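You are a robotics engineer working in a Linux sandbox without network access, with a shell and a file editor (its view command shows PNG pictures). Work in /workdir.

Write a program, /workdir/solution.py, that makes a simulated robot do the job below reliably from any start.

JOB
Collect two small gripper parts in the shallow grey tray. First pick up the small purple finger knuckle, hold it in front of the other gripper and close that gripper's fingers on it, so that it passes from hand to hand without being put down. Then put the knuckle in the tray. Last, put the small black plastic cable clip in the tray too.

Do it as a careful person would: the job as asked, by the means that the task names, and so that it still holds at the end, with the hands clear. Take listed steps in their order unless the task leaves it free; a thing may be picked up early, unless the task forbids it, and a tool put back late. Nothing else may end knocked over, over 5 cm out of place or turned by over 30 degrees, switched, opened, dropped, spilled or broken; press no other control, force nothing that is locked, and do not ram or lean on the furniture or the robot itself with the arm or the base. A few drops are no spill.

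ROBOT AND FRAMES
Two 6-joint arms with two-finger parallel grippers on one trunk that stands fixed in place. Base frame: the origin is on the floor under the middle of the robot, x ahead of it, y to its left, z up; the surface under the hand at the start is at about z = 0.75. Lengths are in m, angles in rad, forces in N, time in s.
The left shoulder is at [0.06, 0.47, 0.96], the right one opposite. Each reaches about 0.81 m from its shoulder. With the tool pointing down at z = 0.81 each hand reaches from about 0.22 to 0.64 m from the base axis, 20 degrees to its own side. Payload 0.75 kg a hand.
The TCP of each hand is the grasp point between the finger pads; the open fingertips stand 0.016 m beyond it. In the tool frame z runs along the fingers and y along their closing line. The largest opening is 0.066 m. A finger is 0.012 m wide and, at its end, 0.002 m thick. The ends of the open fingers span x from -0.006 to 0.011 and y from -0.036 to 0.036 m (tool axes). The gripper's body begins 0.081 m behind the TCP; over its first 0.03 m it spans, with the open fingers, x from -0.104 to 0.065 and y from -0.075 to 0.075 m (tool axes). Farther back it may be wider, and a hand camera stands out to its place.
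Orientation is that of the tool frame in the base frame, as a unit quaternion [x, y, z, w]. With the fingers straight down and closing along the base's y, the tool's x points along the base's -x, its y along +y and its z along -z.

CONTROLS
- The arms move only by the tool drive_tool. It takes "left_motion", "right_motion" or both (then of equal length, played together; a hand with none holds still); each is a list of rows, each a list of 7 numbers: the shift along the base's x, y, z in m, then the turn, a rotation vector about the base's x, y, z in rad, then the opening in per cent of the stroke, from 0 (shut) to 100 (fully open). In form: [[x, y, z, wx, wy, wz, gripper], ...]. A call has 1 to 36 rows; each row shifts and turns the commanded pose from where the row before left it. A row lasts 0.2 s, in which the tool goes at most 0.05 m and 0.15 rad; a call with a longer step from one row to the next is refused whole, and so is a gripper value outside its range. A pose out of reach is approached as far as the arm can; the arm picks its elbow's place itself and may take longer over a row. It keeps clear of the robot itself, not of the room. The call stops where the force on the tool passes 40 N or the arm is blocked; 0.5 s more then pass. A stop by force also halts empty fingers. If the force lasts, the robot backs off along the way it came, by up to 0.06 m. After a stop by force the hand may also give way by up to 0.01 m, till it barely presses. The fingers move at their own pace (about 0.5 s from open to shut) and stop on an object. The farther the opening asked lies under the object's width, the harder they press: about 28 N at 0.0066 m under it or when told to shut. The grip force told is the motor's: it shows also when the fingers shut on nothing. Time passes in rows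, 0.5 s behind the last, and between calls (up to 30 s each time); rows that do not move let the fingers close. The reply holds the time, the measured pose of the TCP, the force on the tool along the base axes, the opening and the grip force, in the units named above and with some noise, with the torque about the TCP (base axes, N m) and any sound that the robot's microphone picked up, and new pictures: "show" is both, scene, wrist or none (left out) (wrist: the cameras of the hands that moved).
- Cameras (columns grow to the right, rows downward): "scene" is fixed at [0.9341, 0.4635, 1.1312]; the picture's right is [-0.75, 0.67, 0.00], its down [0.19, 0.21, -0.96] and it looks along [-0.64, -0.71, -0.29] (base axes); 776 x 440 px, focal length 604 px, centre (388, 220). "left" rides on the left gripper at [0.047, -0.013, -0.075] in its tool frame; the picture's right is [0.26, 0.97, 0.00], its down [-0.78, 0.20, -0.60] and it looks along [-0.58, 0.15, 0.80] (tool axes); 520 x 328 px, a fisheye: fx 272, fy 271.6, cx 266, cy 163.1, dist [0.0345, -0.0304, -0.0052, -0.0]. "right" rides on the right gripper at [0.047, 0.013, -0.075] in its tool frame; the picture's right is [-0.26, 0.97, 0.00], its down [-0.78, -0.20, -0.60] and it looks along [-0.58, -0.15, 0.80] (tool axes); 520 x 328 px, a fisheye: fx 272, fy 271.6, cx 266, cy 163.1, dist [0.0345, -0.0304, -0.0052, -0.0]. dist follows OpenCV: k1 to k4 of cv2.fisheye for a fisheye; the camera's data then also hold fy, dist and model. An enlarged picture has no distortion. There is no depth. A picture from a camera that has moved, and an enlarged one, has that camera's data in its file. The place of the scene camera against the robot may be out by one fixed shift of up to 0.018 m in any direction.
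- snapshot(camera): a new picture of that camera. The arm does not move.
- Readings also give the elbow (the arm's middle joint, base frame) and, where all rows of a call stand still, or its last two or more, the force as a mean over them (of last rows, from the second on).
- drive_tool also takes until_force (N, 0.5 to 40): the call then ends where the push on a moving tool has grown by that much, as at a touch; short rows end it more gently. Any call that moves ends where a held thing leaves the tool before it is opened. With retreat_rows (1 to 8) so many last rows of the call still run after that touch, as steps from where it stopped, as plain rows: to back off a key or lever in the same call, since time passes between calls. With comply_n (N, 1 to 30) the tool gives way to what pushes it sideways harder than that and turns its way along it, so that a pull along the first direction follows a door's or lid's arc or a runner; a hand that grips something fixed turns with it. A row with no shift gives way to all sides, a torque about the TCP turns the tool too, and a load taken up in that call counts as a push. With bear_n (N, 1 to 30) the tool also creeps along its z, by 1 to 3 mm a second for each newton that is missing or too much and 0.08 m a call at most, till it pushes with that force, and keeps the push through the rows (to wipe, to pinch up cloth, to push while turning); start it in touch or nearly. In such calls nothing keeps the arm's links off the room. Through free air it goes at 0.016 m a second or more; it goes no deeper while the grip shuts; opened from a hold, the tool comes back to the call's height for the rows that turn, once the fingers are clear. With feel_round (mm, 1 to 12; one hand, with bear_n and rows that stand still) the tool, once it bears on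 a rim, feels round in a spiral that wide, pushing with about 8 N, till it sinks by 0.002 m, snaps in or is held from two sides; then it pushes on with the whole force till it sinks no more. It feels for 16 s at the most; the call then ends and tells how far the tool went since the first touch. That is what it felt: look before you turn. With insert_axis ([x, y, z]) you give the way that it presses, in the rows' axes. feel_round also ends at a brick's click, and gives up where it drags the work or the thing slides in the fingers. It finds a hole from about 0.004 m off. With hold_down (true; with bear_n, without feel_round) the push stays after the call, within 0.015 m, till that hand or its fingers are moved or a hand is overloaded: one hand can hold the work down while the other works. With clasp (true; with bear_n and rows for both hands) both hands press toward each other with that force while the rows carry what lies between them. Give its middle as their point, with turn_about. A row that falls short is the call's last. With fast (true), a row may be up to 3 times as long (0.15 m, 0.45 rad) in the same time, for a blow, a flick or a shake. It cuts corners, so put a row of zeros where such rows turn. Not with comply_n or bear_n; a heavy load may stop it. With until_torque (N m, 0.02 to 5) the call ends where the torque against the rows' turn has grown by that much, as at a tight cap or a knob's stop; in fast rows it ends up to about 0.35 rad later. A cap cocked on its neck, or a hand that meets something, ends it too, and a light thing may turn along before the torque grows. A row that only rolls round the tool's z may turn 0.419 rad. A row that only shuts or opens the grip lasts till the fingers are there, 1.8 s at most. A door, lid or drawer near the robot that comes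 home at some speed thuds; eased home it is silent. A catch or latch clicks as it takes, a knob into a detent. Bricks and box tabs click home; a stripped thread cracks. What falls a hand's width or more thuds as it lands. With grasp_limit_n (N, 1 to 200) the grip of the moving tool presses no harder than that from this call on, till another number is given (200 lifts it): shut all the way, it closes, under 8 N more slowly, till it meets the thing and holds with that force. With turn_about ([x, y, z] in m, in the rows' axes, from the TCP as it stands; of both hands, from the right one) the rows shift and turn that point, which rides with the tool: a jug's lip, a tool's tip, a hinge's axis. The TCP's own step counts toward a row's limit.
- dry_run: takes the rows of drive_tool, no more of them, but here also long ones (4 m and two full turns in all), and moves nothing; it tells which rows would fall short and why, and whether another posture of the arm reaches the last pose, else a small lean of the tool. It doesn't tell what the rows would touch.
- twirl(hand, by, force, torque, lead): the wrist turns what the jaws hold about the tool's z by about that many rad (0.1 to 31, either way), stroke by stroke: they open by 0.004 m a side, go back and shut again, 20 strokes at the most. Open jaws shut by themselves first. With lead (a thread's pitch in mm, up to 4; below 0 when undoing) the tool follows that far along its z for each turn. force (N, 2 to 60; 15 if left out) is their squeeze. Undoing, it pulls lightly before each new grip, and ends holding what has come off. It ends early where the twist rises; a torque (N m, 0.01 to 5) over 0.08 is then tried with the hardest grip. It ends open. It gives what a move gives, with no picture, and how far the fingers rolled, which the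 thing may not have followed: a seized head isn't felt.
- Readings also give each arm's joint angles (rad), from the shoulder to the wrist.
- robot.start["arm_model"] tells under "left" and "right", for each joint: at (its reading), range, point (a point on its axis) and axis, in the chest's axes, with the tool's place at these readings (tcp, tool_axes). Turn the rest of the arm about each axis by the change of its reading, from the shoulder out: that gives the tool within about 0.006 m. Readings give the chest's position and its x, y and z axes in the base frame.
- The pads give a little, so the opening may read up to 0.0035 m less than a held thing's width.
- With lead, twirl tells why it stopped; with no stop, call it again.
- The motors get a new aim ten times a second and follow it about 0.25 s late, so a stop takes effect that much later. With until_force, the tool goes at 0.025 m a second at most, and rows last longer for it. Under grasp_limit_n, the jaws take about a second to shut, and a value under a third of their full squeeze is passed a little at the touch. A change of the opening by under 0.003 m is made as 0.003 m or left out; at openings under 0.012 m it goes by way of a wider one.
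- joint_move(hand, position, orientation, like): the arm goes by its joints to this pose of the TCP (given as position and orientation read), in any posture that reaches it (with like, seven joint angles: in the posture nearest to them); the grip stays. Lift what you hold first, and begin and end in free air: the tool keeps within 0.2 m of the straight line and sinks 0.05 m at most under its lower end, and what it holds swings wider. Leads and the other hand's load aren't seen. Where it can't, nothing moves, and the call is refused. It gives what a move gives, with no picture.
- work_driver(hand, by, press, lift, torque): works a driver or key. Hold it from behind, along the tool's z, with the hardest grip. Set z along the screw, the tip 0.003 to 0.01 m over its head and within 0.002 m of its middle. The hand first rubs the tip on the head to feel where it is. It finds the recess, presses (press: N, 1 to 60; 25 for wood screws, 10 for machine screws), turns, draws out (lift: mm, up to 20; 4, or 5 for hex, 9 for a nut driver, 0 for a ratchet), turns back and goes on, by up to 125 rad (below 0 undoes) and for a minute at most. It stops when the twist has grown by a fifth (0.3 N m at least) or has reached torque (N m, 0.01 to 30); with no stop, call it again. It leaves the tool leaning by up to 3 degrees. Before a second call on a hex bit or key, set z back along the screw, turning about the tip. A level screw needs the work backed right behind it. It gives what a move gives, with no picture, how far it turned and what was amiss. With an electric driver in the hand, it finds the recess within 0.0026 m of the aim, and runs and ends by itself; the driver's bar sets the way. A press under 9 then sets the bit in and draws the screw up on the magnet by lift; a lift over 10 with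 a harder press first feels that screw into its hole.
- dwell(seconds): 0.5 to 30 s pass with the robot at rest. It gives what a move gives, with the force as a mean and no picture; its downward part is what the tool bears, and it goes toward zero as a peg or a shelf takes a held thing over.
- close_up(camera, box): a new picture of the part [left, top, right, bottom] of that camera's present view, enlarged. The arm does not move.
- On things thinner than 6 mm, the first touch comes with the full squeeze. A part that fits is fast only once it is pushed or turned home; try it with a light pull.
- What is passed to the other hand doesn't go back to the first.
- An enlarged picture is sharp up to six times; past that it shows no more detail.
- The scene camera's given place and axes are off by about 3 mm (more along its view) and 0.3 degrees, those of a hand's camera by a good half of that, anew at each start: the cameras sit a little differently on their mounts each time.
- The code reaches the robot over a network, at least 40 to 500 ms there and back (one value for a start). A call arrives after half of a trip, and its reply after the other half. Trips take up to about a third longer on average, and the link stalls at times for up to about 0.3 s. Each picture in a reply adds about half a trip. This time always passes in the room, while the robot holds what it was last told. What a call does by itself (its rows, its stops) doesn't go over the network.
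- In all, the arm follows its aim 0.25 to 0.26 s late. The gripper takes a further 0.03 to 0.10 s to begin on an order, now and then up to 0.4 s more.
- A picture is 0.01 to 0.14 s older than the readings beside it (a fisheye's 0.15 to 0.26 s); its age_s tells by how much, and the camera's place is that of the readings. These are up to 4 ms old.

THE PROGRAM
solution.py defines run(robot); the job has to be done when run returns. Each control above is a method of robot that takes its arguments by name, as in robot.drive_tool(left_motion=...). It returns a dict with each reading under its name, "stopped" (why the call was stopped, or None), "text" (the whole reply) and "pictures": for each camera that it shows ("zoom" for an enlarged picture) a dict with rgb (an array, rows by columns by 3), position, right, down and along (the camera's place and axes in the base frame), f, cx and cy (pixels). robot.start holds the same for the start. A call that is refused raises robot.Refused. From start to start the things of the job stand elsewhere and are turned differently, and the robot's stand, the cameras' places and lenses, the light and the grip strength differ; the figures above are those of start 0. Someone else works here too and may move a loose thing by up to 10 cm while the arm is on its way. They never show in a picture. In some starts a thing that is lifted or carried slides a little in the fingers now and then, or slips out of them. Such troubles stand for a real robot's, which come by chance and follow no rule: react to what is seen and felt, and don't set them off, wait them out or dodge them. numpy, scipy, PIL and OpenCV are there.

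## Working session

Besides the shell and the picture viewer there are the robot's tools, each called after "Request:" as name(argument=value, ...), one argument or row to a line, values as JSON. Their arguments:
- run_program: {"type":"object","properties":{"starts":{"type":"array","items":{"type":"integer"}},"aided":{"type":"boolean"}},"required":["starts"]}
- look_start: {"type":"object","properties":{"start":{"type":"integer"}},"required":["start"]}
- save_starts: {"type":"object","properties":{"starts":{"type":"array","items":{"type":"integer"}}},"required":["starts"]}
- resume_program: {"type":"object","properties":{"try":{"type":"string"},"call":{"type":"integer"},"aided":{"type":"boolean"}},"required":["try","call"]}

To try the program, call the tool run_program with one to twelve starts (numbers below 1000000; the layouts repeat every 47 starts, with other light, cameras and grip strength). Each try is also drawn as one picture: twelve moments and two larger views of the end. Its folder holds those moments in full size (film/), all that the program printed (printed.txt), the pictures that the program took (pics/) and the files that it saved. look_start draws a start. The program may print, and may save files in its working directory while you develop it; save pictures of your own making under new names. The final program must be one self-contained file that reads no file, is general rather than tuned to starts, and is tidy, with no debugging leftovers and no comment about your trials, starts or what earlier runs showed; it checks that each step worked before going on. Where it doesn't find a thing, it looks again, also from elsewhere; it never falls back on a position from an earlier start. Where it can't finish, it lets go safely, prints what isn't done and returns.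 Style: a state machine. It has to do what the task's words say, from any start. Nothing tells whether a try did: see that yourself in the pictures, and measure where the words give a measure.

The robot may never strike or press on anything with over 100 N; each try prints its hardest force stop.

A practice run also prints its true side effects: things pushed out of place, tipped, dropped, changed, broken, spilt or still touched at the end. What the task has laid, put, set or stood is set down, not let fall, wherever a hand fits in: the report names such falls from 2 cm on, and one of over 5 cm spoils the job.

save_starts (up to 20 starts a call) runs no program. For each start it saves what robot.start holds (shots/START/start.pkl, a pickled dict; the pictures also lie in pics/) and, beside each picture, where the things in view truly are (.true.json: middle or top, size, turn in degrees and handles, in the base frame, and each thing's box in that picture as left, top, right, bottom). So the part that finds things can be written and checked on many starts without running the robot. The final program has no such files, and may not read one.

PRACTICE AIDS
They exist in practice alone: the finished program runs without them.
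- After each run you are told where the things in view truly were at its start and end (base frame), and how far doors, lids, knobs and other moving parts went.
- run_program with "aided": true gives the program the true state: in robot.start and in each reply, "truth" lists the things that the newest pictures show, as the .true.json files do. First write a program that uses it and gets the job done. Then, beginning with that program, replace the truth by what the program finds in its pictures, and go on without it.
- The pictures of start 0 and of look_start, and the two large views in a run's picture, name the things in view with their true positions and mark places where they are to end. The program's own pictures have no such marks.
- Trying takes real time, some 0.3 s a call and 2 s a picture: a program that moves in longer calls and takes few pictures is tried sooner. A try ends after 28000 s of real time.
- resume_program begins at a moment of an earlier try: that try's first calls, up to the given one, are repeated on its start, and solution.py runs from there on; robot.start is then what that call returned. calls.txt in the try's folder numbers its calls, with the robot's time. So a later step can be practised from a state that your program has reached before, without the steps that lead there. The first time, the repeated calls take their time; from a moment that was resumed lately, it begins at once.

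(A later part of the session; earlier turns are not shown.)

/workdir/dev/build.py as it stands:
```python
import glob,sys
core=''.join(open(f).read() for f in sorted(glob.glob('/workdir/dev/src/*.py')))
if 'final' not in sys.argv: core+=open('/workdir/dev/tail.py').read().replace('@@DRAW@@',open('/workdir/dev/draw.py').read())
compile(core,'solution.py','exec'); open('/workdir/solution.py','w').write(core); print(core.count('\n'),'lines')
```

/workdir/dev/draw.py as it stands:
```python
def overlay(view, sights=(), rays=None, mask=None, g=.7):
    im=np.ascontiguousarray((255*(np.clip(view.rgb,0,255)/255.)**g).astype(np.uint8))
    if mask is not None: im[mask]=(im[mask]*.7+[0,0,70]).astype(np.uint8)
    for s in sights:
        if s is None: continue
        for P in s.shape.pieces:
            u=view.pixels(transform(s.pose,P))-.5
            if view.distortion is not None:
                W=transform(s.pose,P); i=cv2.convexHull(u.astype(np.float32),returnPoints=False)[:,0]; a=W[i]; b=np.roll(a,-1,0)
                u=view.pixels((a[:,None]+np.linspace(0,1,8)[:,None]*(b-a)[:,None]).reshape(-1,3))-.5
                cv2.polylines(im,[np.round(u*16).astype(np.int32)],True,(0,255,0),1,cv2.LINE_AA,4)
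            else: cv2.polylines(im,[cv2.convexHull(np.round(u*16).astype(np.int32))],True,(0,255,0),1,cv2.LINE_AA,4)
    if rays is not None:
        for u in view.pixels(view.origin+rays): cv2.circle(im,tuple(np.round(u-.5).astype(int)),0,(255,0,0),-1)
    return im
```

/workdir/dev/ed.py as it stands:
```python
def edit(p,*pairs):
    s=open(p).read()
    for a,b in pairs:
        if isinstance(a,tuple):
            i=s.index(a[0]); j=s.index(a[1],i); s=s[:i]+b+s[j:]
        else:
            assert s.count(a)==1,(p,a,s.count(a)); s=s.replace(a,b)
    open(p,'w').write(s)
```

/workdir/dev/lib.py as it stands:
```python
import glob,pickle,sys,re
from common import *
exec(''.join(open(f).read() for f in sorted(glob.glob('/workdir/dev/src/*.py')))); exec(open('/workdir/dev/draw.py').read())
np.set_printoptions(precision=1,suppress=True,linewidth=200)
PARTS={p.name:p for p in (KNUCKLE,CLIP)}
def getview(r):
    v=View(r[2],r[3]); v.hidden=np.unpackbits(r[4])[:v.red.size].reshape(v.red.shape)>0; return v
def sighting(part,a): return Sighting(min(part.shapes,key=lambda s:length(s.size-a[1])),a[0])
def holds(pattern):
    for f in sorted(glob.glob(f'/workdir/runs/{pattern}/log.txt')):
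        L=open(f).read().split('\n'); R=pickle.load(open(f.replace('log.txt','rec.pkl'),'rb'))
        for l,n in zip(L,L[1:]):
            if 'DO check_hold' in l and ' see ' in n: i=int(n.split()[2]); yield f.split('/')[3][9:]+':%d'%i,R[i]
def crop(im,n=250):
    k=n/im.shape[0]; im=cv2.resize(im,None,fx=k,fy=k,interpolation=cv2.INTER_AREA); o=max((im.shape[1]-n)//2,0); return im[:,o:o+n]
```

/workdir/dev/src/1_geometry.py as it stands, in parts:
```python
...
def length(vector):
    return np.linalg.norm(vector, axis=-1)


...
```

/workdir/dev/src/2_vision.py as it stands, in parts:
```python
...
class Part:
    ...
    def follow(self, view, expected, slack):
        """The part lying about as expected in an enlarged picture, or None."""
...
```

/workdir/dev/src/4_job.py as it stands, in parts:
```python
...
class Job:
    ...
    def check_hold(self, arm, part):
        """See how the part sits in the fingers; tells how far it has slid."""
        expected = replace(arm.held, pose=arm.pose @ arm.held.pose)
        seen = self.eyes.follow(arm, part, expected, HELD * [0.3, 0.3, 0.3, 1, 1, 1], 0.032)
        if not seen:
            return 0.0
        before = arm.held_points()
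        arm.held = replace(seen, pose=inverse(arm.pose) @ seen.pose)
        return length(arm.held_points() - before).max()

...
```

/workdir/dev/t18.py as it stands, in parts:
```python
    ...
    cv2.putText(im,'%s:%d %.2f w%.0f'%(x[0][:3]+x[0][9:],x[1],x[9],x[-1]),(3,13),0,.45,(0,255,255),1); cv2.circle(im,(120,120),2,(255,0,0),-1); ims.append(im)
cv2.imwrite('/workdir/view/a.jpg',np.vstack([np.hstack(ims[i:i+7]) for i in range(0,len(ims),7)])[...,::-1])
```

View /workdir/runs/015_start182/film.png

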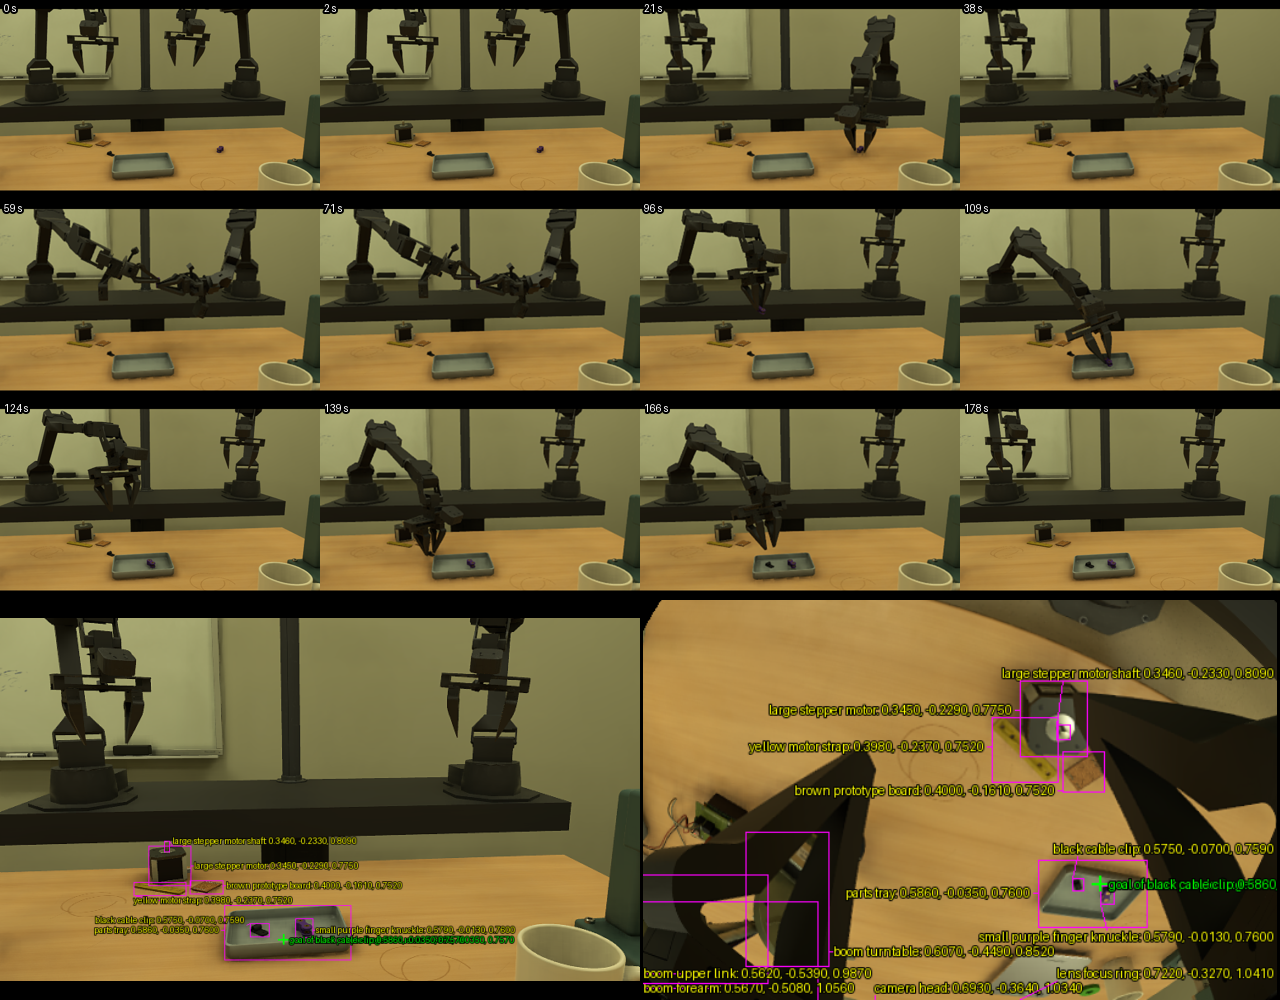

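```bash
cd /workdir/dev && cat > t20.py <<'E'
from lib import *
ims=[]
for name,r in holds('01[015]*'):
    part=PARTS[r[1]]; v=getview(r); e=sighting(part,r[5][0]); s=part.follow(v,e,r[5][1])
    if s is None or s.match<0.75:
        im=np.ascontiguousarray(crop(overlay(v,[s or e],mask=part.colour(v)&~v.hidden),300))
        cv2.putText(im,'%s %s'%(name,'%.2f %.0fmm'%(s.match,length(s.middle-e.middle)*1000) if s else 'NONE'),(3,13),0,.5,(0,255,255),1); ims.append(im)
print(len(ims))
while len(ims)%5: ims.append(np.zeros_like(ims[0]))
cv2.imwrite('/workdir/view/a.jpg',np.vstack([np.hstack(ims[i:i+5]) for i in range(0,len(ims),5)])[...,::-1])
E
python t20.py
```

```text
11
```

View /workdir/view/a.jpg

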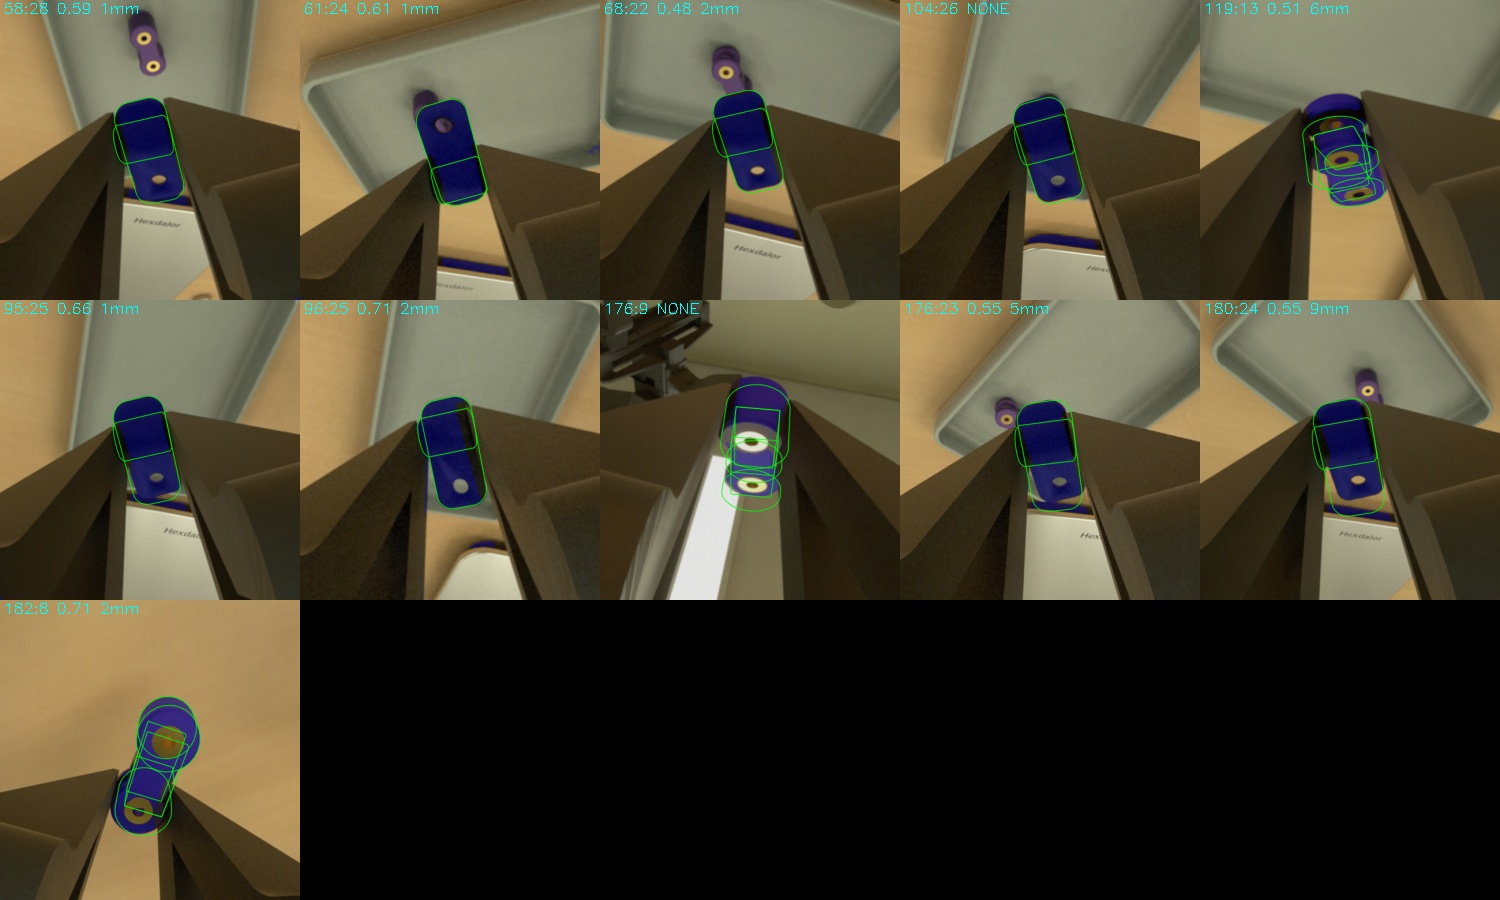

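```bash
cd /workdir/dev && python - <<'E'
from ed import edit
edit('src/4_job.py',
('''        if not seen:
            return 0.0
''','''        if not seen or seen.match < 0.65:
            return 0.0
'''))
E
python build.py
```

```text
1400 lines
```

Request:
run_program(
  starts=[150,153,154,163,184,145,152,160,167,183,155,187],
)

```text
start 150: the program ran to its end; ended at 143 s after 89 calls; force stops 0; side effects: none; picture: runs/016_start150/film.png
truly, at the start (base frame, m): small purple finger knuckle middle [0.301, 0.151, 0.756], turned 163.0 degrees; parts tray middle [0.546, 0.091, 0.76], turned -68.0 degrees; black cable clip middle [0.266, 0.027, 0.755], turned 155.0 degrees; large stepper motor shaft middle [0.296, -0.183, 0.809], turned to 0.0 degrees (shut 0.0, open 360.0); brown prototype board middle [0.35, -0.111, 0.752], turned 59.0 degrees; large stepper motor middle [0.295, -0.179, 0.775], turned 110.0 degrees; press lever middle [0.616, 0.48, 1.031], turned to -0.0 degrees (shut 0.0, open 125.0); yellow motor strap middle [0.348, -0.187, 0.752], turned 63.0 degrees; boom signal wire middle [0.535, -0.383, 0.98]; press ram middle [0.69, 0.44, 0.903], slid to 0.0 (shut 0.0, open 0.034); boom servo wire middle [0.547, -0.388, 0.966]; camera head middle [0.643, -0.314, 1.034], turned to 0.0 degrees (shut 0.0, open 40.0); lens focus ring middle [0.672, -0.277, 1.041], turned to 0.0 degrees (shut 0.0, open 120.0); boom video cable middle [0.581, -0.394, 0.98]; boom turntable middle [0.557, -0.399, 0.852], turned to -0.0 degrees (shut 0.0, open 20.0); boom forearm middle [0.517, -0.458, 1.056], turned to 0.0 degrees (shut 0.0, open 25.0)
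truly, at the end (base frame, m): small purple finger knuckle middle [0.542, 0.121, 0.76], turned -36.0 degrees; parts tray middle [0.546, 0.091, 0.76], turned -69.0 degrees; black cable clip middle [0.562, 0.058, 0.759], turned 146.0 degrees; boom signal wire middle [0.535, -0.383, 0.98]; large stepper motor shaft middle [0.296, -0.183, 0.809], turned to 0.0 degrees (shut 0.0, open 360.0); boom servo wire middle [0.547, -0.388, 0.966]; boom forearm middle [0.517, -0.458, 1.056], turned to 0.0 degrees (shut 0.0, open 25.0); boom upper link middle [0.512, -0.489, 0.987], turned to -0.0 degrees (shut 0.0, open 20.0); large stepper motor middle [0.295, -0.179, 0.775], turned 110.0 degrees; boom video cable middle [0.581, -0.394, 0.98]; yellow motor strap middle [0.348, -0.187, 0.752], turned 63.0 degrees; boom turntable middle [0.557, -0.399, 0.852], turned to -0.0 degrees (shut 0.0, open 20.0); camera head lead middle [0.626, -0.362, 1.01]; brown prototype board middle [0.35, -0.111, 0.752], turned 59.0 degrees; camera head middle [0.643, -0.314, 1.034], turned to 0.0 degrees (shut 0.0, open 40.0); lens focus ring middle [0.672, -0.277, 1.041], turned to 0.0 degrees (shut 0.0, open 120.0)
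truly, parts that move: large stepper motor shaft turns from 0 (shut) to 360 (open) degrees: 0 at the start, 0 to 0 on the way, 0 at the end; press lever turns from 0 (shut) to 125 (open) degrees: -0 at the start, -0 to -0 on the way, -0 at the end; press ram slides from 0 (shut) to 34 (open) mm: 0 at the start, 0 to 0 on the way, 0 at the end; camera head turns from 0 (shut) to 40 (open) degrees: 0 at the start, 0 to 0 on the way, 0 at the end; lens focus ring turns from 0 (shut) to 120 (open) degrees: 0 at the start, 0 to 0 on the way, 0 at the end; boom turntable turns from 0 (shut) to 20 (open) degrees: -0 at the start, -0 to -0 on the way, -0 at the end; boom forearm turns from 0 (shut) to 25 (open) degrees: 0 at the start, 0 to 0 on the way, 0 at the end; boom upper link turns from 0 (shut) to 20 (open) degrees: -0 at the start, -0 to -0 on the way, -0 at the end
Done: the knuckle has passed from hand to hand, and it and the clip lie in the tray.

start 153: the program ran to its end; ended at 160 s after 92 calls; force stops 0; side effects: none; picture: runs/016_start153/film.png
truly, at the start (base frame, m): small purple finger knuckle middle [0.446, -0.121, 0.756], turned -34.0 degrees; parts tray middle [0.559, -0.262, 0.76], turned -159.0 degrees; black cable clip middle [0.341, -0.051, 0.755], turned -31.0 degrees; boom signal wire middle [0.585, -0.483, 0.98]; boom servo wire middle [0.597, -0.488, 0.966]; boom forearm middle [0.567, -0.558, 1.056], turned to 0.0 degrees (shut 0.0, open 25.0); boom video cable middle [0.631, -0.494, 0.98]; large stepper motor shaft middle [0.346, -0.283, 0.809], turned to 0.0 degrees (shut 0.0, open 360.0); boom upper link middle [0.562, -0.589, 0.987], turned to -0.0 degrees (shut 0.0, open 20.0); camera head middle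 [0.693, -0.414, 1.034], turned to 0.0 degrees (shut 0.0, open 40.0); camera head lead middle [0.676, -0.462, 1.01]; large stepper motor middle [0.345, -0.279, 0.775], turned 110.0 degrees; lens focus ring middle [0.722, -0.377, 1.041], turned to 0.0 degrees (shut 0.0, open 120.0); yellow motor strap middle [0.398, -0.288, 0.752], turned 63.0 degrees; boom turntable middle [0.607, -0.499, 0.852], turned to -0.0 degrees (shut 0.0, open 20.0); brown prototype board middle [0.4, -0.212, 0.752], turned 59.0 degrees
truly, at the end (base frame, m): small purple finger knuckle middle [0.538, -0.268, 0.76], turned -155.0 degrees; parts tray middle [0.559, -0.262, 0.76], turned -159.0 degrees; black cable clip middle [0.58, -0.251, 0.759], turned 22.0 degrees; large stepper motor shaft middle [0.346, -0.283, 0.809], turned to 0.0 degrees (shut 0.0, open 360.0); large stepper motor middle [0.345, -0.279, 0.775], turned 110.0 degrees; yellow motor strap middle [0.398, -0.288, 0.752], turned 63.0 degrees; brown prototype board middle [0.4, -0.212, 0.752], turned 59.0 degrees; boom signal wire middle [0.585, -0.483, 0.98]; boom servo wire middle [0.597, -0.488, 0.966]; boom forearm middle [0.567, -0.558, 1.056], turned to 0.0 degrees (shut 0.0, open 25.0); boom upper link middle [0.562, -0.589, 0.987], turned to -0.0 degrees (shut 0.0, open 20.0); boom video cable middle [0.631, -0.494, 0.98]; boom turntable middle [0.607, -0.499, 0.852], turned to -0.0 degrees (shut 0.0, open 20.0); camera head lead middle [0.676, -0.462, 1.01]; camera head middle [0.693, -0.414, 1.034], turned to 0.0 degrees (shut 0.0, open 40.0); lens focus ring middle [0.722, -0.377, 1.041], turned to 0.0 degrees (shut 0.0, open 120.0)
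truly, parts that move: boom forearm turns from 0 (shut) to 25 (open) degrees: 0 at the start, 0 to 0 on the way, 0 at the end; large stepper motor shaft turns from 0 (shut) to 360 (open) degrees: 0 at the start, 0 to 0 on the way, 0 at the end; boom upper link turns from 0 (shut) to 20 (open) degrees: -0 at the start, -0 to -0 on the way, -0 at the end; camera head turns from 0 (shut) to 40 (open) degrees: 0 at the start, 0 to 0 on the way, 0 at the end; lens focus ring turns from 0 (shut) to 120 (open) degrees: 0 at the start, 0 to 0 on the way, 0 at the end; boom turntable turns from 0 (shut) to 20 (open) degrees: -0 at the start, -0 to -0 on the way, -0 at the end; press ram slides from 0 (shut) to 34 (open) mm: 0 at the start, 0 to 0 on the way, 0 at the end
Done: the knuckle has passed from hand to hand, and it and the clip lie in the tray.

start 154: the program ran to its end; ended at 177 s after 96 calls; force stops 0; side effects: none; picture: runs/016_start154/film.png
truly, at the start (base frame, m): small purple finger knuckle middle [0.405, -0.073, 0.756], turned -144.0 degrees; parts tray middle [0.647, -0.128, 0.76], turned 73.0 degrees; black cable clip middle [0.316, -0.189, 0.755], turned 36.0 degrees; boom signal wire middle [0.585, -0.483, 0.98]; large stepper motor shaft middle [0.346, -0.283, 0.809], turned to 0.0 degrees (shut 0.0, open 360.0); boom servo wire middle [0.597, -0.488, 0.966]; boom forearm middle [0.567, -0.558, 1.056], turned to 0.0 degrees (shut 0.0, open 25.0); large stepper motor middle [0.345, -0.279, 0.775], turned 110.0 degrees; boom video cable middle [0.631, -0.494, 0.98]; boom upper link middle [0.562, -0.589, 0.987], turned to -0.0 degrees (shut 0.0, open 20.0); yellow motor strap middle [0.398, -0.288, 0.752], turned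 63.0 degrees; camera head lead middle [0.676, -0.462, 1.01]; camera head middle [0.693, -0.414, 1.034], turned to 0.0 degrees (shut 0.0, open 40.0); boom turntable middle [0.607, -0.499, 0.852], turned to -0.0 degrees (shut 0.0, open 20.0); brown prototype board middle [0.4, -0.212, 0.752], turned 59.0 degrees; lens focus ring middle [0.722, -0.377, 1.041], turned to 0.0 degrees (shut 0.0, open 120.0)
truly, at the end (base frame, m): small purple finger knuckle middle [0.652, -0.101, 0.76], turned -176.0 degrees; parts tray middle [0.647, -0.128, 0.76], turned 74.0 degrees; black cable clip middle [0.63, -0.157, 0.759], turned 29.0 degrees; large stepper motor shaft middle [0.346, -0.283, 0.809], turned to 0.0 degrees (shut 0.0, open 360.0); large stepper motor middle [0.345, -0.279, 0.775], turned 110.0 degrees; yellow motor strap middle [0.398, -0.288, 0.752], turned 63.0 degrees; brown prototype board middle [0.4, -0.212, 0.752], turned 59.0 degrees; boom signal wire middle [0.585, -0.483, 0.98]; boom servo wire middle [0.597, -0.488, 0.966]; boom forearm middle [0.567, -0.558, 1.056], turned to 0.0 degrees (shut 0.0, open 25.0); boom upper link middle [0.562, -0.589, 0.987], turned to -0.0 degrees (shut 0.0, open 20.0); boom video cable middle [0.631, -0.494, 0.98]; boom turntable middle [0.607, -0.499, 0.852], turned to -0.0 degrees (shut 0.0, open 20.0); camera head middle [0.693, -0.414, 1.034], turned to 0.0 degrees (shut 0.0, open 40.0); lens focus ring middle [0.722, -0.377, 1.041], turned to 0.0 degrees (shut 0.0, open 120.0); press ram middle [0.74, 0.34, 0.903], slid to 0.0 (shut 0.0, open 0.034)
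truly, parts that move: large stepper motor shaft turns from 0 (shut) to 360 (open) degrees: 0 at the start, 0 to 0 on the way, 0 at the end; boom forearm turns from 0 (shut) to 25 (open) degrees: 0 at the start, 0 to 0 on the way, 0 at the end; boom upper link turns from 0 (shut) to 20 (open) degrees: -0 at the start, -0 to -0 on the way, -0 at the end; camera head turns from 0 (shut) to 40 (open) degrees: 0 at the start, 0 to 0 on the way, 0 at the end; boom turntable turns from 0 (shut) to 20 (open) degrees: -0 at the start, -0 to -0 on the way, -0 at the end; lens focus ring turns from 0 (shut) to 120 (open) degrees: 0 at the start, 0 to 0 on the way, 0 at the end; press ram slides from 0 (shut) to 34 (open) mm: 0 at the start, 0 to 0 on the way, 0 at the end; press lever turns from 0 (shut) to 125 (open) degrees: -0 at the start, -0 to -0 on the way, -0 at the end
pick_clip: the cable clip is no longer where it was
Done: the knuckle has passed from hand to hand, and it and the clip lie in the tray.

start 163: the program ran to its end; ended at 155 s after 94 calls; force stops 0; side effects: none; picture: runs/016_start163/film.png
truly, at the start (base frame, m): small purple finger knuckle middle [0.452, -0.104, 0.756], turned 72.0 degrees; parts tray middle [0.577, -0.12, 0.76], turned 120.0 degrees; black cable clip middle [0.463, -0.161, 0.755], turned -85.0 degrees; large stepper motor shaft middle [0.346, -0.283, 0.809], turned to 0.0 degrees (shut 0.0, open 360.0); large stepper motor middle [0.345, -0.279, 0.775], turned 110.0 degrees; boom signal wire middle [0.585, -0.483, 0.98]; yellow motor strap middle [0.398, -0.288, 0.752], turned 63.0 degrees; boom servo wire middle [0.597, -0.488, 0.966]; brown prototype board middle [0.4, -0.212, 0.752],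 turned 59.0 degrees; boom forearm middle [0.567, -0.558, 1.056], turned to 0.0 degrees (shut 0.0, open 25.0); boom video cable middle [0.631, -0.494, 0.98]; camera head middle [0.693, -0.414, 1.034], turned to 0.0 degrees (shut 0.0, open 40.0); boom upper link middle [0.562, -0.589, 0.987], turned to -0.0 degrees (shut 0.0, open 20.0); camera head lead middle [0.676, -0.462, 1.01]; lens focus ring middle [0.722, -0.377, 1.041], turned to 0.0 degrees (shut 0.0, open 120.0); boom turntable middle [0.607, -0.499, 0.852], turned to -0.0 degrees (shut 0.0, open 20.0)
truly, at the end (base frame, m): small purple finger knuckle middle [0.563, -0.095, 0.76], turned 36.0 degrees; parts tray middle [0.577, -0.12, 0.76], turned 120.0 degrees; black cable clip middle [0.59, -0.151, 0.759], turned -152.0 degrees; large stepper motor shaft middle [0.346, -0.283, 0.809], turned to 0.0 degrees (shut 0.0, open 360.0); large stepper motor middle [0.345, -0.279, 0.775], turned 110.0 degrees; yellow motor strap middle [0.398, -0.288, 0.752], turned 63.0 degrees; brown prototype board middle [0.4, -0.212, 0.752], turned 59.0 degrees; boom signal wire middle [0.585, -0.483, 0.98]; boom servo wire middle [0.597, -0.488, 0.966]; boom forearm middle [0.567, -0.558, 1.056], turned to 0.0 degrees (shut 0.0, open 25.0); boom upper link middle [0.562, -0.589, 0.987], turned to -0.0 degrees (shut 0.0, open 20.0); boom video cable middle [0.631, -0.494, 0.98]; press lever middle [0.666, 0.38, 1.031], turned to -0.0 degrees (shut 0.0, open 125.0); boom turntable middle [0.607, -0.499, 0.852], turned to -0.0 degrees (shut 0.0, open 20.0); camera head middle [0.693, -0.414, 1.034], turned to 0.0 degrees (shut 0.0, open 40.0); lens focus ring middle [0.722, -0.377, 1.041], turned to 0.0 degrees (shut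 0.0, open 120.0)
truly, parts that move: large stepper motor shaft turns from 0 (shut) to 360 (open) degrees: 0 at the start, 0 to 0 on the way, 0 at the end; boom forearm turns from 0 (shut) to 25 (open) degrees: 0 at the start, 0 to 0 on the way, 0 at the end; camera head turns from 0 (shut) to 40 (open) degrees: 0 at the start, 0 to 0 on the way, 0 at the end; boom upper link turns from 0 (shut) to 20 (open) degrees: -0 at the start, -0 to -0 on the way, -0 at the end; lens focus ring turns from 0 (shut) to 120 (open) degrees: 0 at the start, 0 to 0 on the way, 0 at the end; boom turntable turns from 0 (shut) to 20 (open) degrees: -0 at the start, -0 to -0 on the way, -0 at the end; press lever turns from 0 (shut) to 125 (open) degrees: -0 at the start, -0 to -0 on the way, -0 at the end; press ram slides from 0 (shut) to 34 (open) mm: 0 at the start, 0 to 0 on the way, 0 at the end
pick_clip: the cable clip is no longer where it was
Done: the knuckle has passed from hand to hand, and it and the clip lie in the tray.

start 184: the program ran to its end; ended at 143 s after 92 calls; force stops 0; side effects: none; picture: runs/016_start184/film.png
truly, at the start (base frame, m): small purple finger knuckle middle [0.47, -0.024, 0.756], turned 44.0 degrees; parts tray middle [0.636, -0.183, 0.76], turned -161.0 degrees; black cable clip middle [0.475, 0.029, 0.755], turned 100.0 degrees; large stepper motor shaft middle [0.346, -0.183, 0.809], turned to 0.0 degrees (shut 0.0, open 360.0); large stepper motor middle [0.345, -0.179, 0.775], turned 110.0 degrees; boom signal wire middle [0.585, -0.383, 0.98]; yellow motor strap middle [0.398, -0.188, 0.752], turned 63.0 degrees; brown prototype board middle [0.4, -0.112, 0.752], turned 59.0 degrees; boom servo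 wire middle [0.597, -0.388, 0.966]; boom forearm middle [0.567, -0.458, 1.056], turned to 0.0 degrees (shut 0.0, open 25.0); boom video cable middle [0.631, -0.394, 0.98]; camera head middle [0.693, -0.314, 1.034], turned to 0.0 degrees (shut 0.0, open 40.0); boom upper link middle [0.562, -0.489, 0.987], turned to -0.0 degrees (shut 0.0, open 20.0); camera head lead middle [0.676, -0.362, 1.01]; lens focus ring middle [0.722, -0.277, 1.041], turned to 0.0 degrees (shut 0.0, open 120.0); boom turntable middle [0.607, -0.399, 0.852], turned to -0.0 degrees (shut 0.0, open 20.0)
truly, at the end (base frame, m): small purple finger knuckle middle [0.657, -0.177, 0.76], turned 26.0 degrees; parts tray middle [0.636, -0.183, 0.76], turned -161.0 degrees; black cable clip middle [0.607, -0.193, 0.759], turned 28.0 degrees; large stepper motor shaft middle [0.346, -0.183, 0.809], turned to 0.0 degrees (shut 0.0, open 360.0); large stepper motor middle [0.345, -0.179, 0.775], turned 110.0 degrees; boom signal wire middle [0.585, -0.383, 0.98]; yellow motor strap middle [0.398, -0.188, 0.752], turned 63.0 degrees; boom forearm middle [0.567, -0.458, 1.056], turned to 0.0 degrees (shut 0.0, open 25.0); boom servo wire middle [0.597, -0.388, 0.966]; boom upper link middle [0.562, -0.489, 0.987], turned to -0.0 degrees (shut 0.0, open 20.0); boom video cable middle [0.631, -0.394, 0.98]; brown prototype board middle [0.4, -0.112, 0.752], turned 59.0 degrees; boom turntable middle [0.607, -0.399, 0.852], turned to -0.0 degrees (shut 0.0, open 20.0); camera head lead middle [0.676, -0.362, 1.01]; camera head middle [0.693, -0.314, 1.034], turned to 0.0 degrees (shut 0.0, open 40.0); grey motor cable middle [0.619, -0.496, 0.816]
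truly, parts that move: large stepper motor shaft turns from 0 (shut) to 360 (open) degrees: 0 at the start, 0 to 0 on the way, 0 at the end; boom forearm turns from 0 (shut) to 25 (open) degrees: 0 at the start, 0 to 0 on the way, 0 at the end; camera head turns from 0 (shut) to 40 (open) degrees: 0 at the start, 0 to 0 on the way, 0 at the end; boom upper link turns from 0 (shut) to 20 (open) degrees: -0 at the start, -0 to -0 on the way, -0 at the end; lens focus ring turns from 0 (shut) to 120 (open) degrees: 0 at the start, 0 to 0 on the way, 0 at the end; boom turntable turns from 0 (shut) to 20 (open) degrees: -0 at the start, -0 to -0 on the way, -0 at the end; gear motor shaft turns from 0 (shut) to 360 (open) degrees: 0 at the start, 0 to 0 on the way, 0 at the end
pick_clip: the fingers closed to 0.0 mm, which is not the cable clip's width
Done: the knuckle has passed from hand to hand, and it and the clip lie in the tray.

start 145: the program ran to its end; ended at 160 s after 82 calls; force stops 0; side effects: none; picture: runs/016_start145/film.png
truly, at the start (base frame, m): small purple finger knuckle middle [0.412, -0.055, 0.756], turned 43.0 degrees; parts tray middle [0.586, -0.235, 0.76], turned 135.0 degrees; black cable clip middle [0.334, -0.128, 0.755], turned 171.0 degrees; boom signal wire middle [0.585, -0.433, 0.98]; large stepper motor shaft middle [0.346, -0.233, 0.809], turned to 0.0 degrees (shut 0.0, open 360.0); boom servo wire middle [0.597, -0.438, 0.966]; boom forearm middle [0.567, -0.508, 1.056], turned to 0.0 degrees (shut 0.0, open 25.0); boom upper link middle [0.562, -0.539, 0.987], turned to -0.0 degrees (shut 0.0, open 20.0); large stepper motor middle [0.345, -0.229, 0.775], turned 110.0 degrees; boom video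 cable middle [0.631, -0.444, 0.98]; yellow motor strap middle [0.398, -0.238, 0.752], turned 63.0 degrees; boom turntable middle [0.607, -0.449, 0.852], turned to -0.0 degrees (shut 0.0, open 20.0); camera head lead middle [0.676, -0.412, 1.01]; brown prototype board middle [0.4, -0.162, 0.752], turned 59.0 degrees; camera head middle [0.693, -0.364, 1.034], turned to 0.0 degrees (shut 0.0, open 40.0); short grey cable middle [0.605, -0.511, 0.812]
truly, at the end (base frame, m): small purple finger knuckle middle [0.616, -0.253, 0.76], turned 21.0 degrees; parts tray middle [0.586, -0.235, 0.76], turned 135.0 degrees; black cable clip middle [0.571, -0.23, 0.759], turned -156.0 degrees; large stepper motor shaft middle [0.346, -0.233, 0.809], turned to 0.0 degrees (shut 0.0, open 360.0); large stepper motor middle [0.345, -0.229, 0.775], turned 110.0 degrees; yellow motor strap middle [0.398, -0.238, 0.752], turned 63.0 degrees; boom signal wire middle [0.585, -0.433, 0.98]; brown prototype board middle [0.4, -0.162, 0.752], turned 59.0 degrees; boom servo wire middle [0.597, -0.438, 0.966]; boom forearm middle [0.567, -0.508, 1.056], turned to 0.0 degrees (shut 0.0, open 25.0); boom upper link middle [0.562, -0.539, 0.987], turned to -0.0 degrees (shut 0.0, open 20.0); boom video cable middle [0.631, -0.444, 0.98]; boom turntable middle [0.607, -0.449, 0.852], turned to -0.0 degrees (shut 0.0, open 20.0); press lever middle [0.666, 0.43, 1.031], turned to -0.0 degrees (shut 0.0, open 125.0); camera head lead middle [0.676, -0.412, 1.01]; camera head middle [0.693, -0.364, 1.034], turned to 0.0 degrees (shut 0.0, open 40.0)
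truly, parts that move: large stepper motor shaft turns from 0 (shut) to 360 (open) degrees: 0 at the start, 0 to 0 on the way, 0 at the end; boom forearm turns from 0 (shut) to 25 (open) degrees: 0 at the start, 0 to 0 on the way, 0 at the end; boom upper link turns from 0 (shut) to 20 (open) degrees: -0 at the start, -0 to -0 on the way, -0 at the end; boom turntable turns from 0 (shut) to 20 (open) degrees: -0 at the start, -0 to -0 on the way, -0 at the end; camera head turns from 0 (shut) to 40 (open) degrees: 0 at the start, 0 to 0 on the way, 0 at the end; lens focus ring turns from 0 (shut) to 120 (open) degrees: 0 at the start, 0 to 0 on the way, 0 at the end; press lever turns from 0 (shut) to 125 (open) degrees: -0 at the start, -0 to -0 on the way, -0 at the end; press ram slides from 0 (shut) to 34 (open) mm: 0 at the start, 0 to 0 on the way, 0 at the end
Done: the knuckle has passed from hand to hand, and it and the clip lie in the tray.

start 152: the program ran to its end; ended at 163 s after 105 calls; force stops 0; side effects: none; picture: runs/016_start152/film.png
truly, at the start (base frame, m): small purple finger knuckle middle [0.457, 0.144, 0.756], turned -14.0 degrees; parts tray middle [0.654, -0.097, 0.76], turned -153.0 degrees; black cable clip middle [0.318, -0.195, 0.755], turned -50.0 degrees; large stepper motor shaft middle [0.346, -0.283, 0.809], turned to 0.0 degrees (shut 0.0, open 360.0); large stepper motor middle [0.345, -0.279, 0.775], turned 110.0 degrees; brown prototype board middle [0.4, -0.211, 0.752], turned 59.0 degrees; yellow motor strap middle [0.398, -0.287, 0.752], turned 63.0 degrees; boom signal wire middle [0.585, -0.483, 0.98]; camera head middle [0.693, -0.414, 1.034], turned to 0.0 degrees (shut 0.0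, open 40.0); lens focus ring middle [0.722, -0.377, 1.041], turned to 0.0 degrees (shut 0.0, open 120.0); boom forearm middle [0.567, -0.558, 1.056], turned to 0.0 degrees (shut 0.0, open 25.0); boom turntable middle [0.607, -0.499, 0.852], turned to -0.0 degrees (shut 0.0, open 20.0); press lever middle [0.666, 0.38, 1.031], turned to -0.0 degrees (shut 0.0, open 125.0); boom upper link middle [0.562, -0.589, 0.987], turned to -0.0 degrees (shut 0.0, open 20.0)
truly, at the end (base frame, m): small purple finger knuckle middle [0.668, -0.08, 0.76], turned -140.0 degrees; parts tray middle [0.654, -0.097, 0.76], turned -153.0 degrees; black cable clip middle [0.636, -0.106, 0.759], turned -146.0 degrees; large stepper motor shaft middle [0.346, -0.283, 0.809], turned to 0.0 degrees (shut 0.0, open 360.0); large stepper motor middle [0.345, -0.279, 0.775], turned 110.0 degrees; yellow motor strap middle [0.398, -0.287, 0.752], turned 63.0 degrees; brown prototype board middle [0.4, -0.211, 0.752], turned 59.0 degrees; boom signal wire middle [0.585, -0.483, 0.98]; boom forearm middle [0.567, -0.558, 1.056], turned to 0.0 degrees (shut 0.0, open 25.0); press lever middle [0.666, 0.38, 1.031], turned to -0.0 degrees (shut 0.0, open 125.0); boom upper link middle [0.562, -0.589, 0.987], turned to -0.0 degrees (shut 0.0, open 20.0); boom turntable middle [0.607, -0.499, 0.852], turned to -0.0 degrees (shut 0.0, open 20.0); camera head middle [0.693, -0.414, 1.034], turned to 0.0 degrees (shut 0.0, open 40.0); lens focus ring middle [0.722, -0.377, 1.041], turned to 0.0 degrees (shut 0.0, open 120.0)
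truly, parts that move: large stepper motor shaft turns from 0 (shut) to 360 (open) degrees: 0 at the start, 0 to 0 on the way, 0 at the end; camera head turns from 0 (shut) to 40 (open) degrees: 0 at the start, 0 to 0 on the way, 0 at the end; lens focus ring turns from 0 (shut) to 120 (open) degrees: 0 at the start, 0 to 0 on the way, 0 at the end; boom forearm turns from 0 (shut) to 25 (open) degrees: 0 at the start, 0 to 0 on the way, 0 at the end; boom turntable turns from 0 (shut) to 20 (open) degrees: -0 at the start, -0 to -0 on the way, -0 at the end; press lever turns from 0 (shut) to 125 (open) degrees: -0 at the start, -0 to -0 on the way, -0 at the end; boom upper link turns from 0 (shut) to 20 (open) degrees: -0 at the start, -0 to -0 on the way, -0 at the end; press ram slides from 0 (shut) to 34 (open) mm: 0 at the start, 0 to 0 on the way, 0 at the end
place_clip: the tray is not where it was seen
place_clip: the tray is not where it was seen
Done: the knuckle has passed from hand to hand, and it and the clip lie in the tray.

start 160: the program ran to its end; ended at 164 s after 92 calls; force stops 0; side effects: none; picture: runs/016_start160/film.png
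truly, at the start (base frame, m): small purple finger knuckle middle [0.555, 0.078, 0.756], turned -169.0 degrees; parts tray middle [0.621, -0.04, 0.76], turned -3.0 degrees; black cable clip middle [0.356, -0.029, 0.755], turned 133.0 degrees; large stepper motor shaft middle [0.346, -0.183, 0.809], turned to 0.0 degrees (shut 0.0, open 360.0); large stepper motor middle [0.345, -0.179, 0.775], turned 110.0 degrees; brown prototype board middle [0.4, -0.111, 0.752], turned 59.0 degrees; yellow motor strap middle [0.398, -0.187, 0.752], turned 63.0 degrees; boom signal wire middle [0.585, -0.383, 0.98]; boom servo wire middle [0.597, -0.388, 0.966]
truly, at the end (base frame, m): small purple finger knuckle middle [0.641, -0.056, 0.76], turned 77.0 degrees; parts tray middle [0.621, -0.04, 0.76], turned -3.0 degrees; black cable clip middle [0.593, -0.053, 0.759], turned 28.0 degrees; large stepper motor shaft middle [0.346, -0.183, 0.809], turned to 0.0 degrees (shut 0.0, open 360.0); large stepper motor middle [0.345, -0.179, 0.775], turned 110.0 degrees; boom signal wire middle [0.585, -0.383, 0.98]; yellow motor strap middle [0.398, -0.187, 0.752], turned 63.0 degrees; boom forearm middle [0.567, -0.458, 1.056], turned to 0.0 degrees (shut 0.0, open 25.0); boom servo wire middle [0.597, -0.388, 0.966]; boom upper link middle [0.562, -0.489, 0.987], turned to -0.0 degrees (shut 0.0, open 20.0); boom video cable middle [0.631, -0.394, 0.98]; brown prototype board middle [0.4, -0.111, 0.752], turned 59.0 degrees; boom turntable middle [0.607, -0.399, 0.852], turned to -0.0 degrees (shut 0.0, open 20.0); camera head lead middle [0.676, -0.362, 1.01]; camera head middle [0.693, -0.314, 1.034], turned to 0.0 degrees (shut 0.0, open 40.0); grey motor cable middle [0.619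, -0.496, 0.816]
truly, parts that move: large stepper motor shaft turns from 0 (shut) to 360 (open) degrees: 0 at the start, 0 to 0 on the way, 0 at the end; boom forearm turns from 0 (shut) to 25 (open) degrees: 0 at the start, 0 to 0 on the way, 0 at the end; boom upper link turns from 0 (shut) to 20 (open) degrees: -0 at the start, -0 to -0 on the way, -0 at the end; boom turntable turns from 0 (shut) to 20 (open) degrees: -0 at the start, -0 to -0 on the way, -0 at the end; camera head turns from 0 (shut) to 40 (open) degrees: 0 at the start, 0 to 0 on the way, 0 at the end; lens focus ring turns from 0 (shut) to 120 (open) degrees: 0 at the start, 0 to 0 on the way, 0 at the end; press lever turns from 0 (shut) to 125 (open) degrees: -0 at the start, -0 to -0 on the way, -0 at the end
Done: the knuckle has passed from hand to hand, and it and the clip lie in the tray.

start 167: the program ran to its end; ended at 168 s after 84 calls; force stops 0; side effects: none; picture: runs/016_start167/film.png
truly, at the start (base frame, m): small purple finger knuckle middle [0.341, 0.158, 0.756], turned -12.0 degrees; parts tray middle [0.6, -0.035, 0.76], turned -132.0 degrees; black cable clip middle [0.422, -0.165, 0.755], turned 45.0 degrees; large stepper motor shaft middle [0.296, -0.183, 0.809], turned to 0.0 degrees (shut 0.0, open 360.0); large stepper motor middle [0.295, -0.179, 0.775], turned 110.0 degrees; brown prototype board middle [0.35, -0.112, 0.752], turned 59.0 degrees; yellow motor strap middle [0.348, -0.188, 0.752], turned 63.0 degrees; boom signal wire middle [0.535, -0.383, 0.98]; boom servo wire middle [0.547, -0.388, 0.966]; camera head middle [0.643, -0.314, 1.034], turned to 0.0 degrees (shut 0.0, open 40.0); boom video cable middle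 [0.581, -0.394, 0.98]; boom forearm middle [0.517, -0.458, 1.056], turned to 0.0 degrees (shut 0.0, open 25.0); lens focus ring middle [0.672, -0.277, 1.041], turned to 0.0 degrees (shut 0.0, open 120.0); camera head lead middle [0.626, -0.362, 1.01]; boom upper link middle [0.512, -0.489, 0.987], turned to -0.0 degrees (shut 0.0, open 20.0); boom turntable middle [0.557, -0.399, 0.852], turned to -0.0 degrees (shut 0.0, open 20.0)
truly, at the end (base frame, m): small purple finger knuckle middle [0.618, -0.012, 0.76], turned -133.0 degrees; parts tray middle [0.6, -0.035, 0.76], turned -132.0 degrees; black cable clip middle [0.57, -0.064, 0.759], turned 44.0 degrees; boom signal wire middle [0.535, -0.383, 0.98]; large stepper motor shaft middle [0.296, -0.183, 0.809], turned to 0.0 degrees (shut 0.0, open 360.0); boom servo wire middle [0.547, -0.388, 0.966]; boom forearm middle [0.517, -0.458, 1.056], turned to 0.0 degrees (shut 0.0, open 25.0); boom upper link middle [0.512, -0.489, 0.987], turned to -0.0 degrees (shut 0.0, open 20.0); large stepper motor middle [0.295, -0.179, 0.775], turned 110.0 degrees; boom video cable middle [0.581, -0.394, 0.98]; yellow motor strap middle [0.348, -0.188, 0.752], turned 63.0 degrees; boom turntable middle [0.557, -0.399, 0.852], turned to -0.0 degrees (shut 0.0, open 20.0); camera head lead middle [0.626, -0.362, 1.01]; brown prototype board middle [0.35, -0.112, 0.752], turned 59.0 degrees; short grey cable middle [0.555, -0.461, 0.812]; camera head middle [0.643, -0.314, 1.034], turned to 0.0 degrees (shut 0.0, open 40.0)
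truly, parts that move: large stepper motor shaft turns from 0 (shut) to 360 (open) degrees: 0 at the start, 0 to 0 on the way, 0 at the end; camera head turns from 0 (shut) to 40 (open) degrees: 0 at the start, 0 to 0 on the way, 0 at the end; boom forearm turns from 0 (shut) to 25 (open) degrees: 0 at the start, 0 to 0 on the way, 0 at the end; lens focus ring turns from 0 (shut) to 120 (open) degrees: 0 at the start, 0 to 0 on the way, 0 at the end; boom upper link turns from 0 (shut) to 20 (open) degrees: -0 at the start, -0 to -0 on the way, -0 at the end; boom turntable turns from 0 (shut) to 20 (open) degrees: -0 at the start, -0 to -0 on the way, -0 at the end; press lever turns from 0 (shut) to 125 (open) degrees: -0 at the start, -0 to -0 on the way, -0 at the end
Done: the knuckle has passed from hand to hand, and it and the clip lie in the tray.

start 183: the program ran to its end; ended at 167 s after 89 calls; force stops 0; side effects: none; picture: runs/016_start183/film.png
truly, at the start (base frame, m): small purple finger knuckle middle [0.384, -0.099, 0.756], turned 174.0 degrees; parts tray middle [0.558, -0.004, 0.76], turned -1.0 degrees; black cable clip middle [0.339, -0.112, 0.755], turned -137.0 degrees; large stepper motor shaft middle [0.346, -0.283, 0.809], turned to 0.0 degrees (shut 0.0, open 360.0); large stepper motor middle [0.345, -0.279, 0.775], turned 110.0 degrees; brown prototype board middle [0.4, -0.211, 0.752], turned 59.0 degrees; yellow motor strap middle [0.398, -0.287, 0.752], turned 63.0 degrees; boom signal wire middle [0.585, -0.483, 0.98]; boom servo wire middle [0.597, -0.488, 0.966]; camera head middle [0.693, -0.414, 1.034], turned to 0.0 degrees (shut 0.0, open 40.0); boom video cable middle [0.631, -0.494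, 0.98]; boom forearm middle [0.567, -0.558, 1.056], turned to 0.0 degrees (shut 0.0, open 25.0); lens focus ring middle [0.722, -0.377, 1.041], turned to 0.0 degrees (shut 0.0, open 120.0); camera head lead middle [0.677, -0.462, 1.01]; boom turntable middle [0.607, -0.499, 0.852], turned to -0.0 degrees (shut 0.0, open 20.0); boom upper link middle [0.562, -0.589, 0.987], turned to -0.0 degrees (shut 0.0, open 20.0)
truly, at the end (base frame, m): small purple finger knuckle middle [0.584, -0.002, 0.76], turned -63.0 degrees; parts tray middle [0.558, -0.004, 0.76], turned -1.0 degrees; black cable clip middle [0.537, -0.012, 0.759], turned -103.0 degrees; large stepper motor shaft middle [0.346, -0.283, 0.809], turned to 0.0 degrees (shut 0.0, open 360.0); large stepper motor middle [0.345, -0.279, 0.775], turned 110.0 degrees; yellow motor strap middle [0.398, -0.287, 0.752], turned 63.0 degrees; brown prototype board middle [0.4, -0.211, 0.752], turned 59.0 degrees; boom signal wire middle [0.585, -0.483, 0.98]; boom servo wire middle [0.597, -0.488, 0.966]; boom forearm middle [0.567, -0.558, 1.056], turned to 0.0 degrees (shut 0.0, open 25.0); press lever middle [0.666, 0.38, 1.031], turned to -0.0 degrees (shut 0.0, open 125.0); boom upper link middle [0.562, -0.589, 0.987], turned to -0.0 degrees (shut 0.0, open 20.0); boom video cable middle [0.631, -0.494, 0.98]; boom turntable middle [0.607, -0.499, 0.852], turned to -0.0 degrees (shut 0.0, open 20.0); camera head lead middle [0.677, -0.462, 1.01]; camera head middle [0.693, -0.414, 1.034], turned to 0.0 degrees (shut 0.0, open 40.0)
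truly, parts that move: large stepper motor shaft turns from 0 (shut) to 360 (open) degrees: 0 at the start, 0 to 0 on the way, 0 at the end; camera head turns from 0 (shut) to 40 (open) degrees: 0 at the start, 0 to 0 on the way, 0 at the end; boom forearm turns from 0 (shut) to 25 (open) degrees: 0 at the start, 0 to 0 on the way, 0 at the end; lens focus ring turns from 0 (shut) to 120 (open) degrees: 0 at the start, 0 to 0 on the way, 0 at the end; boom turntable turns from 0 (shut) to 20 (open) degrees: -0 at the start, -0 to -0 on the way, -0 at the end; boom upper link turns from 0 (shut) to 20 (open) degrees: -0 at the start, -0 to -0 on the way, -0 at the end; press lever turns from 0 (shut) to 125 (open) degrees: -0 at the start, -0 to -0 on the way, -0 at the end; press ram slides from 0 (shut) to 34 (open) mm: 0 at the start, 0 to 0 on the way, 0 at the end
Done: the knuckle has passed from hand to hand, and it and the clip lie in the tray.

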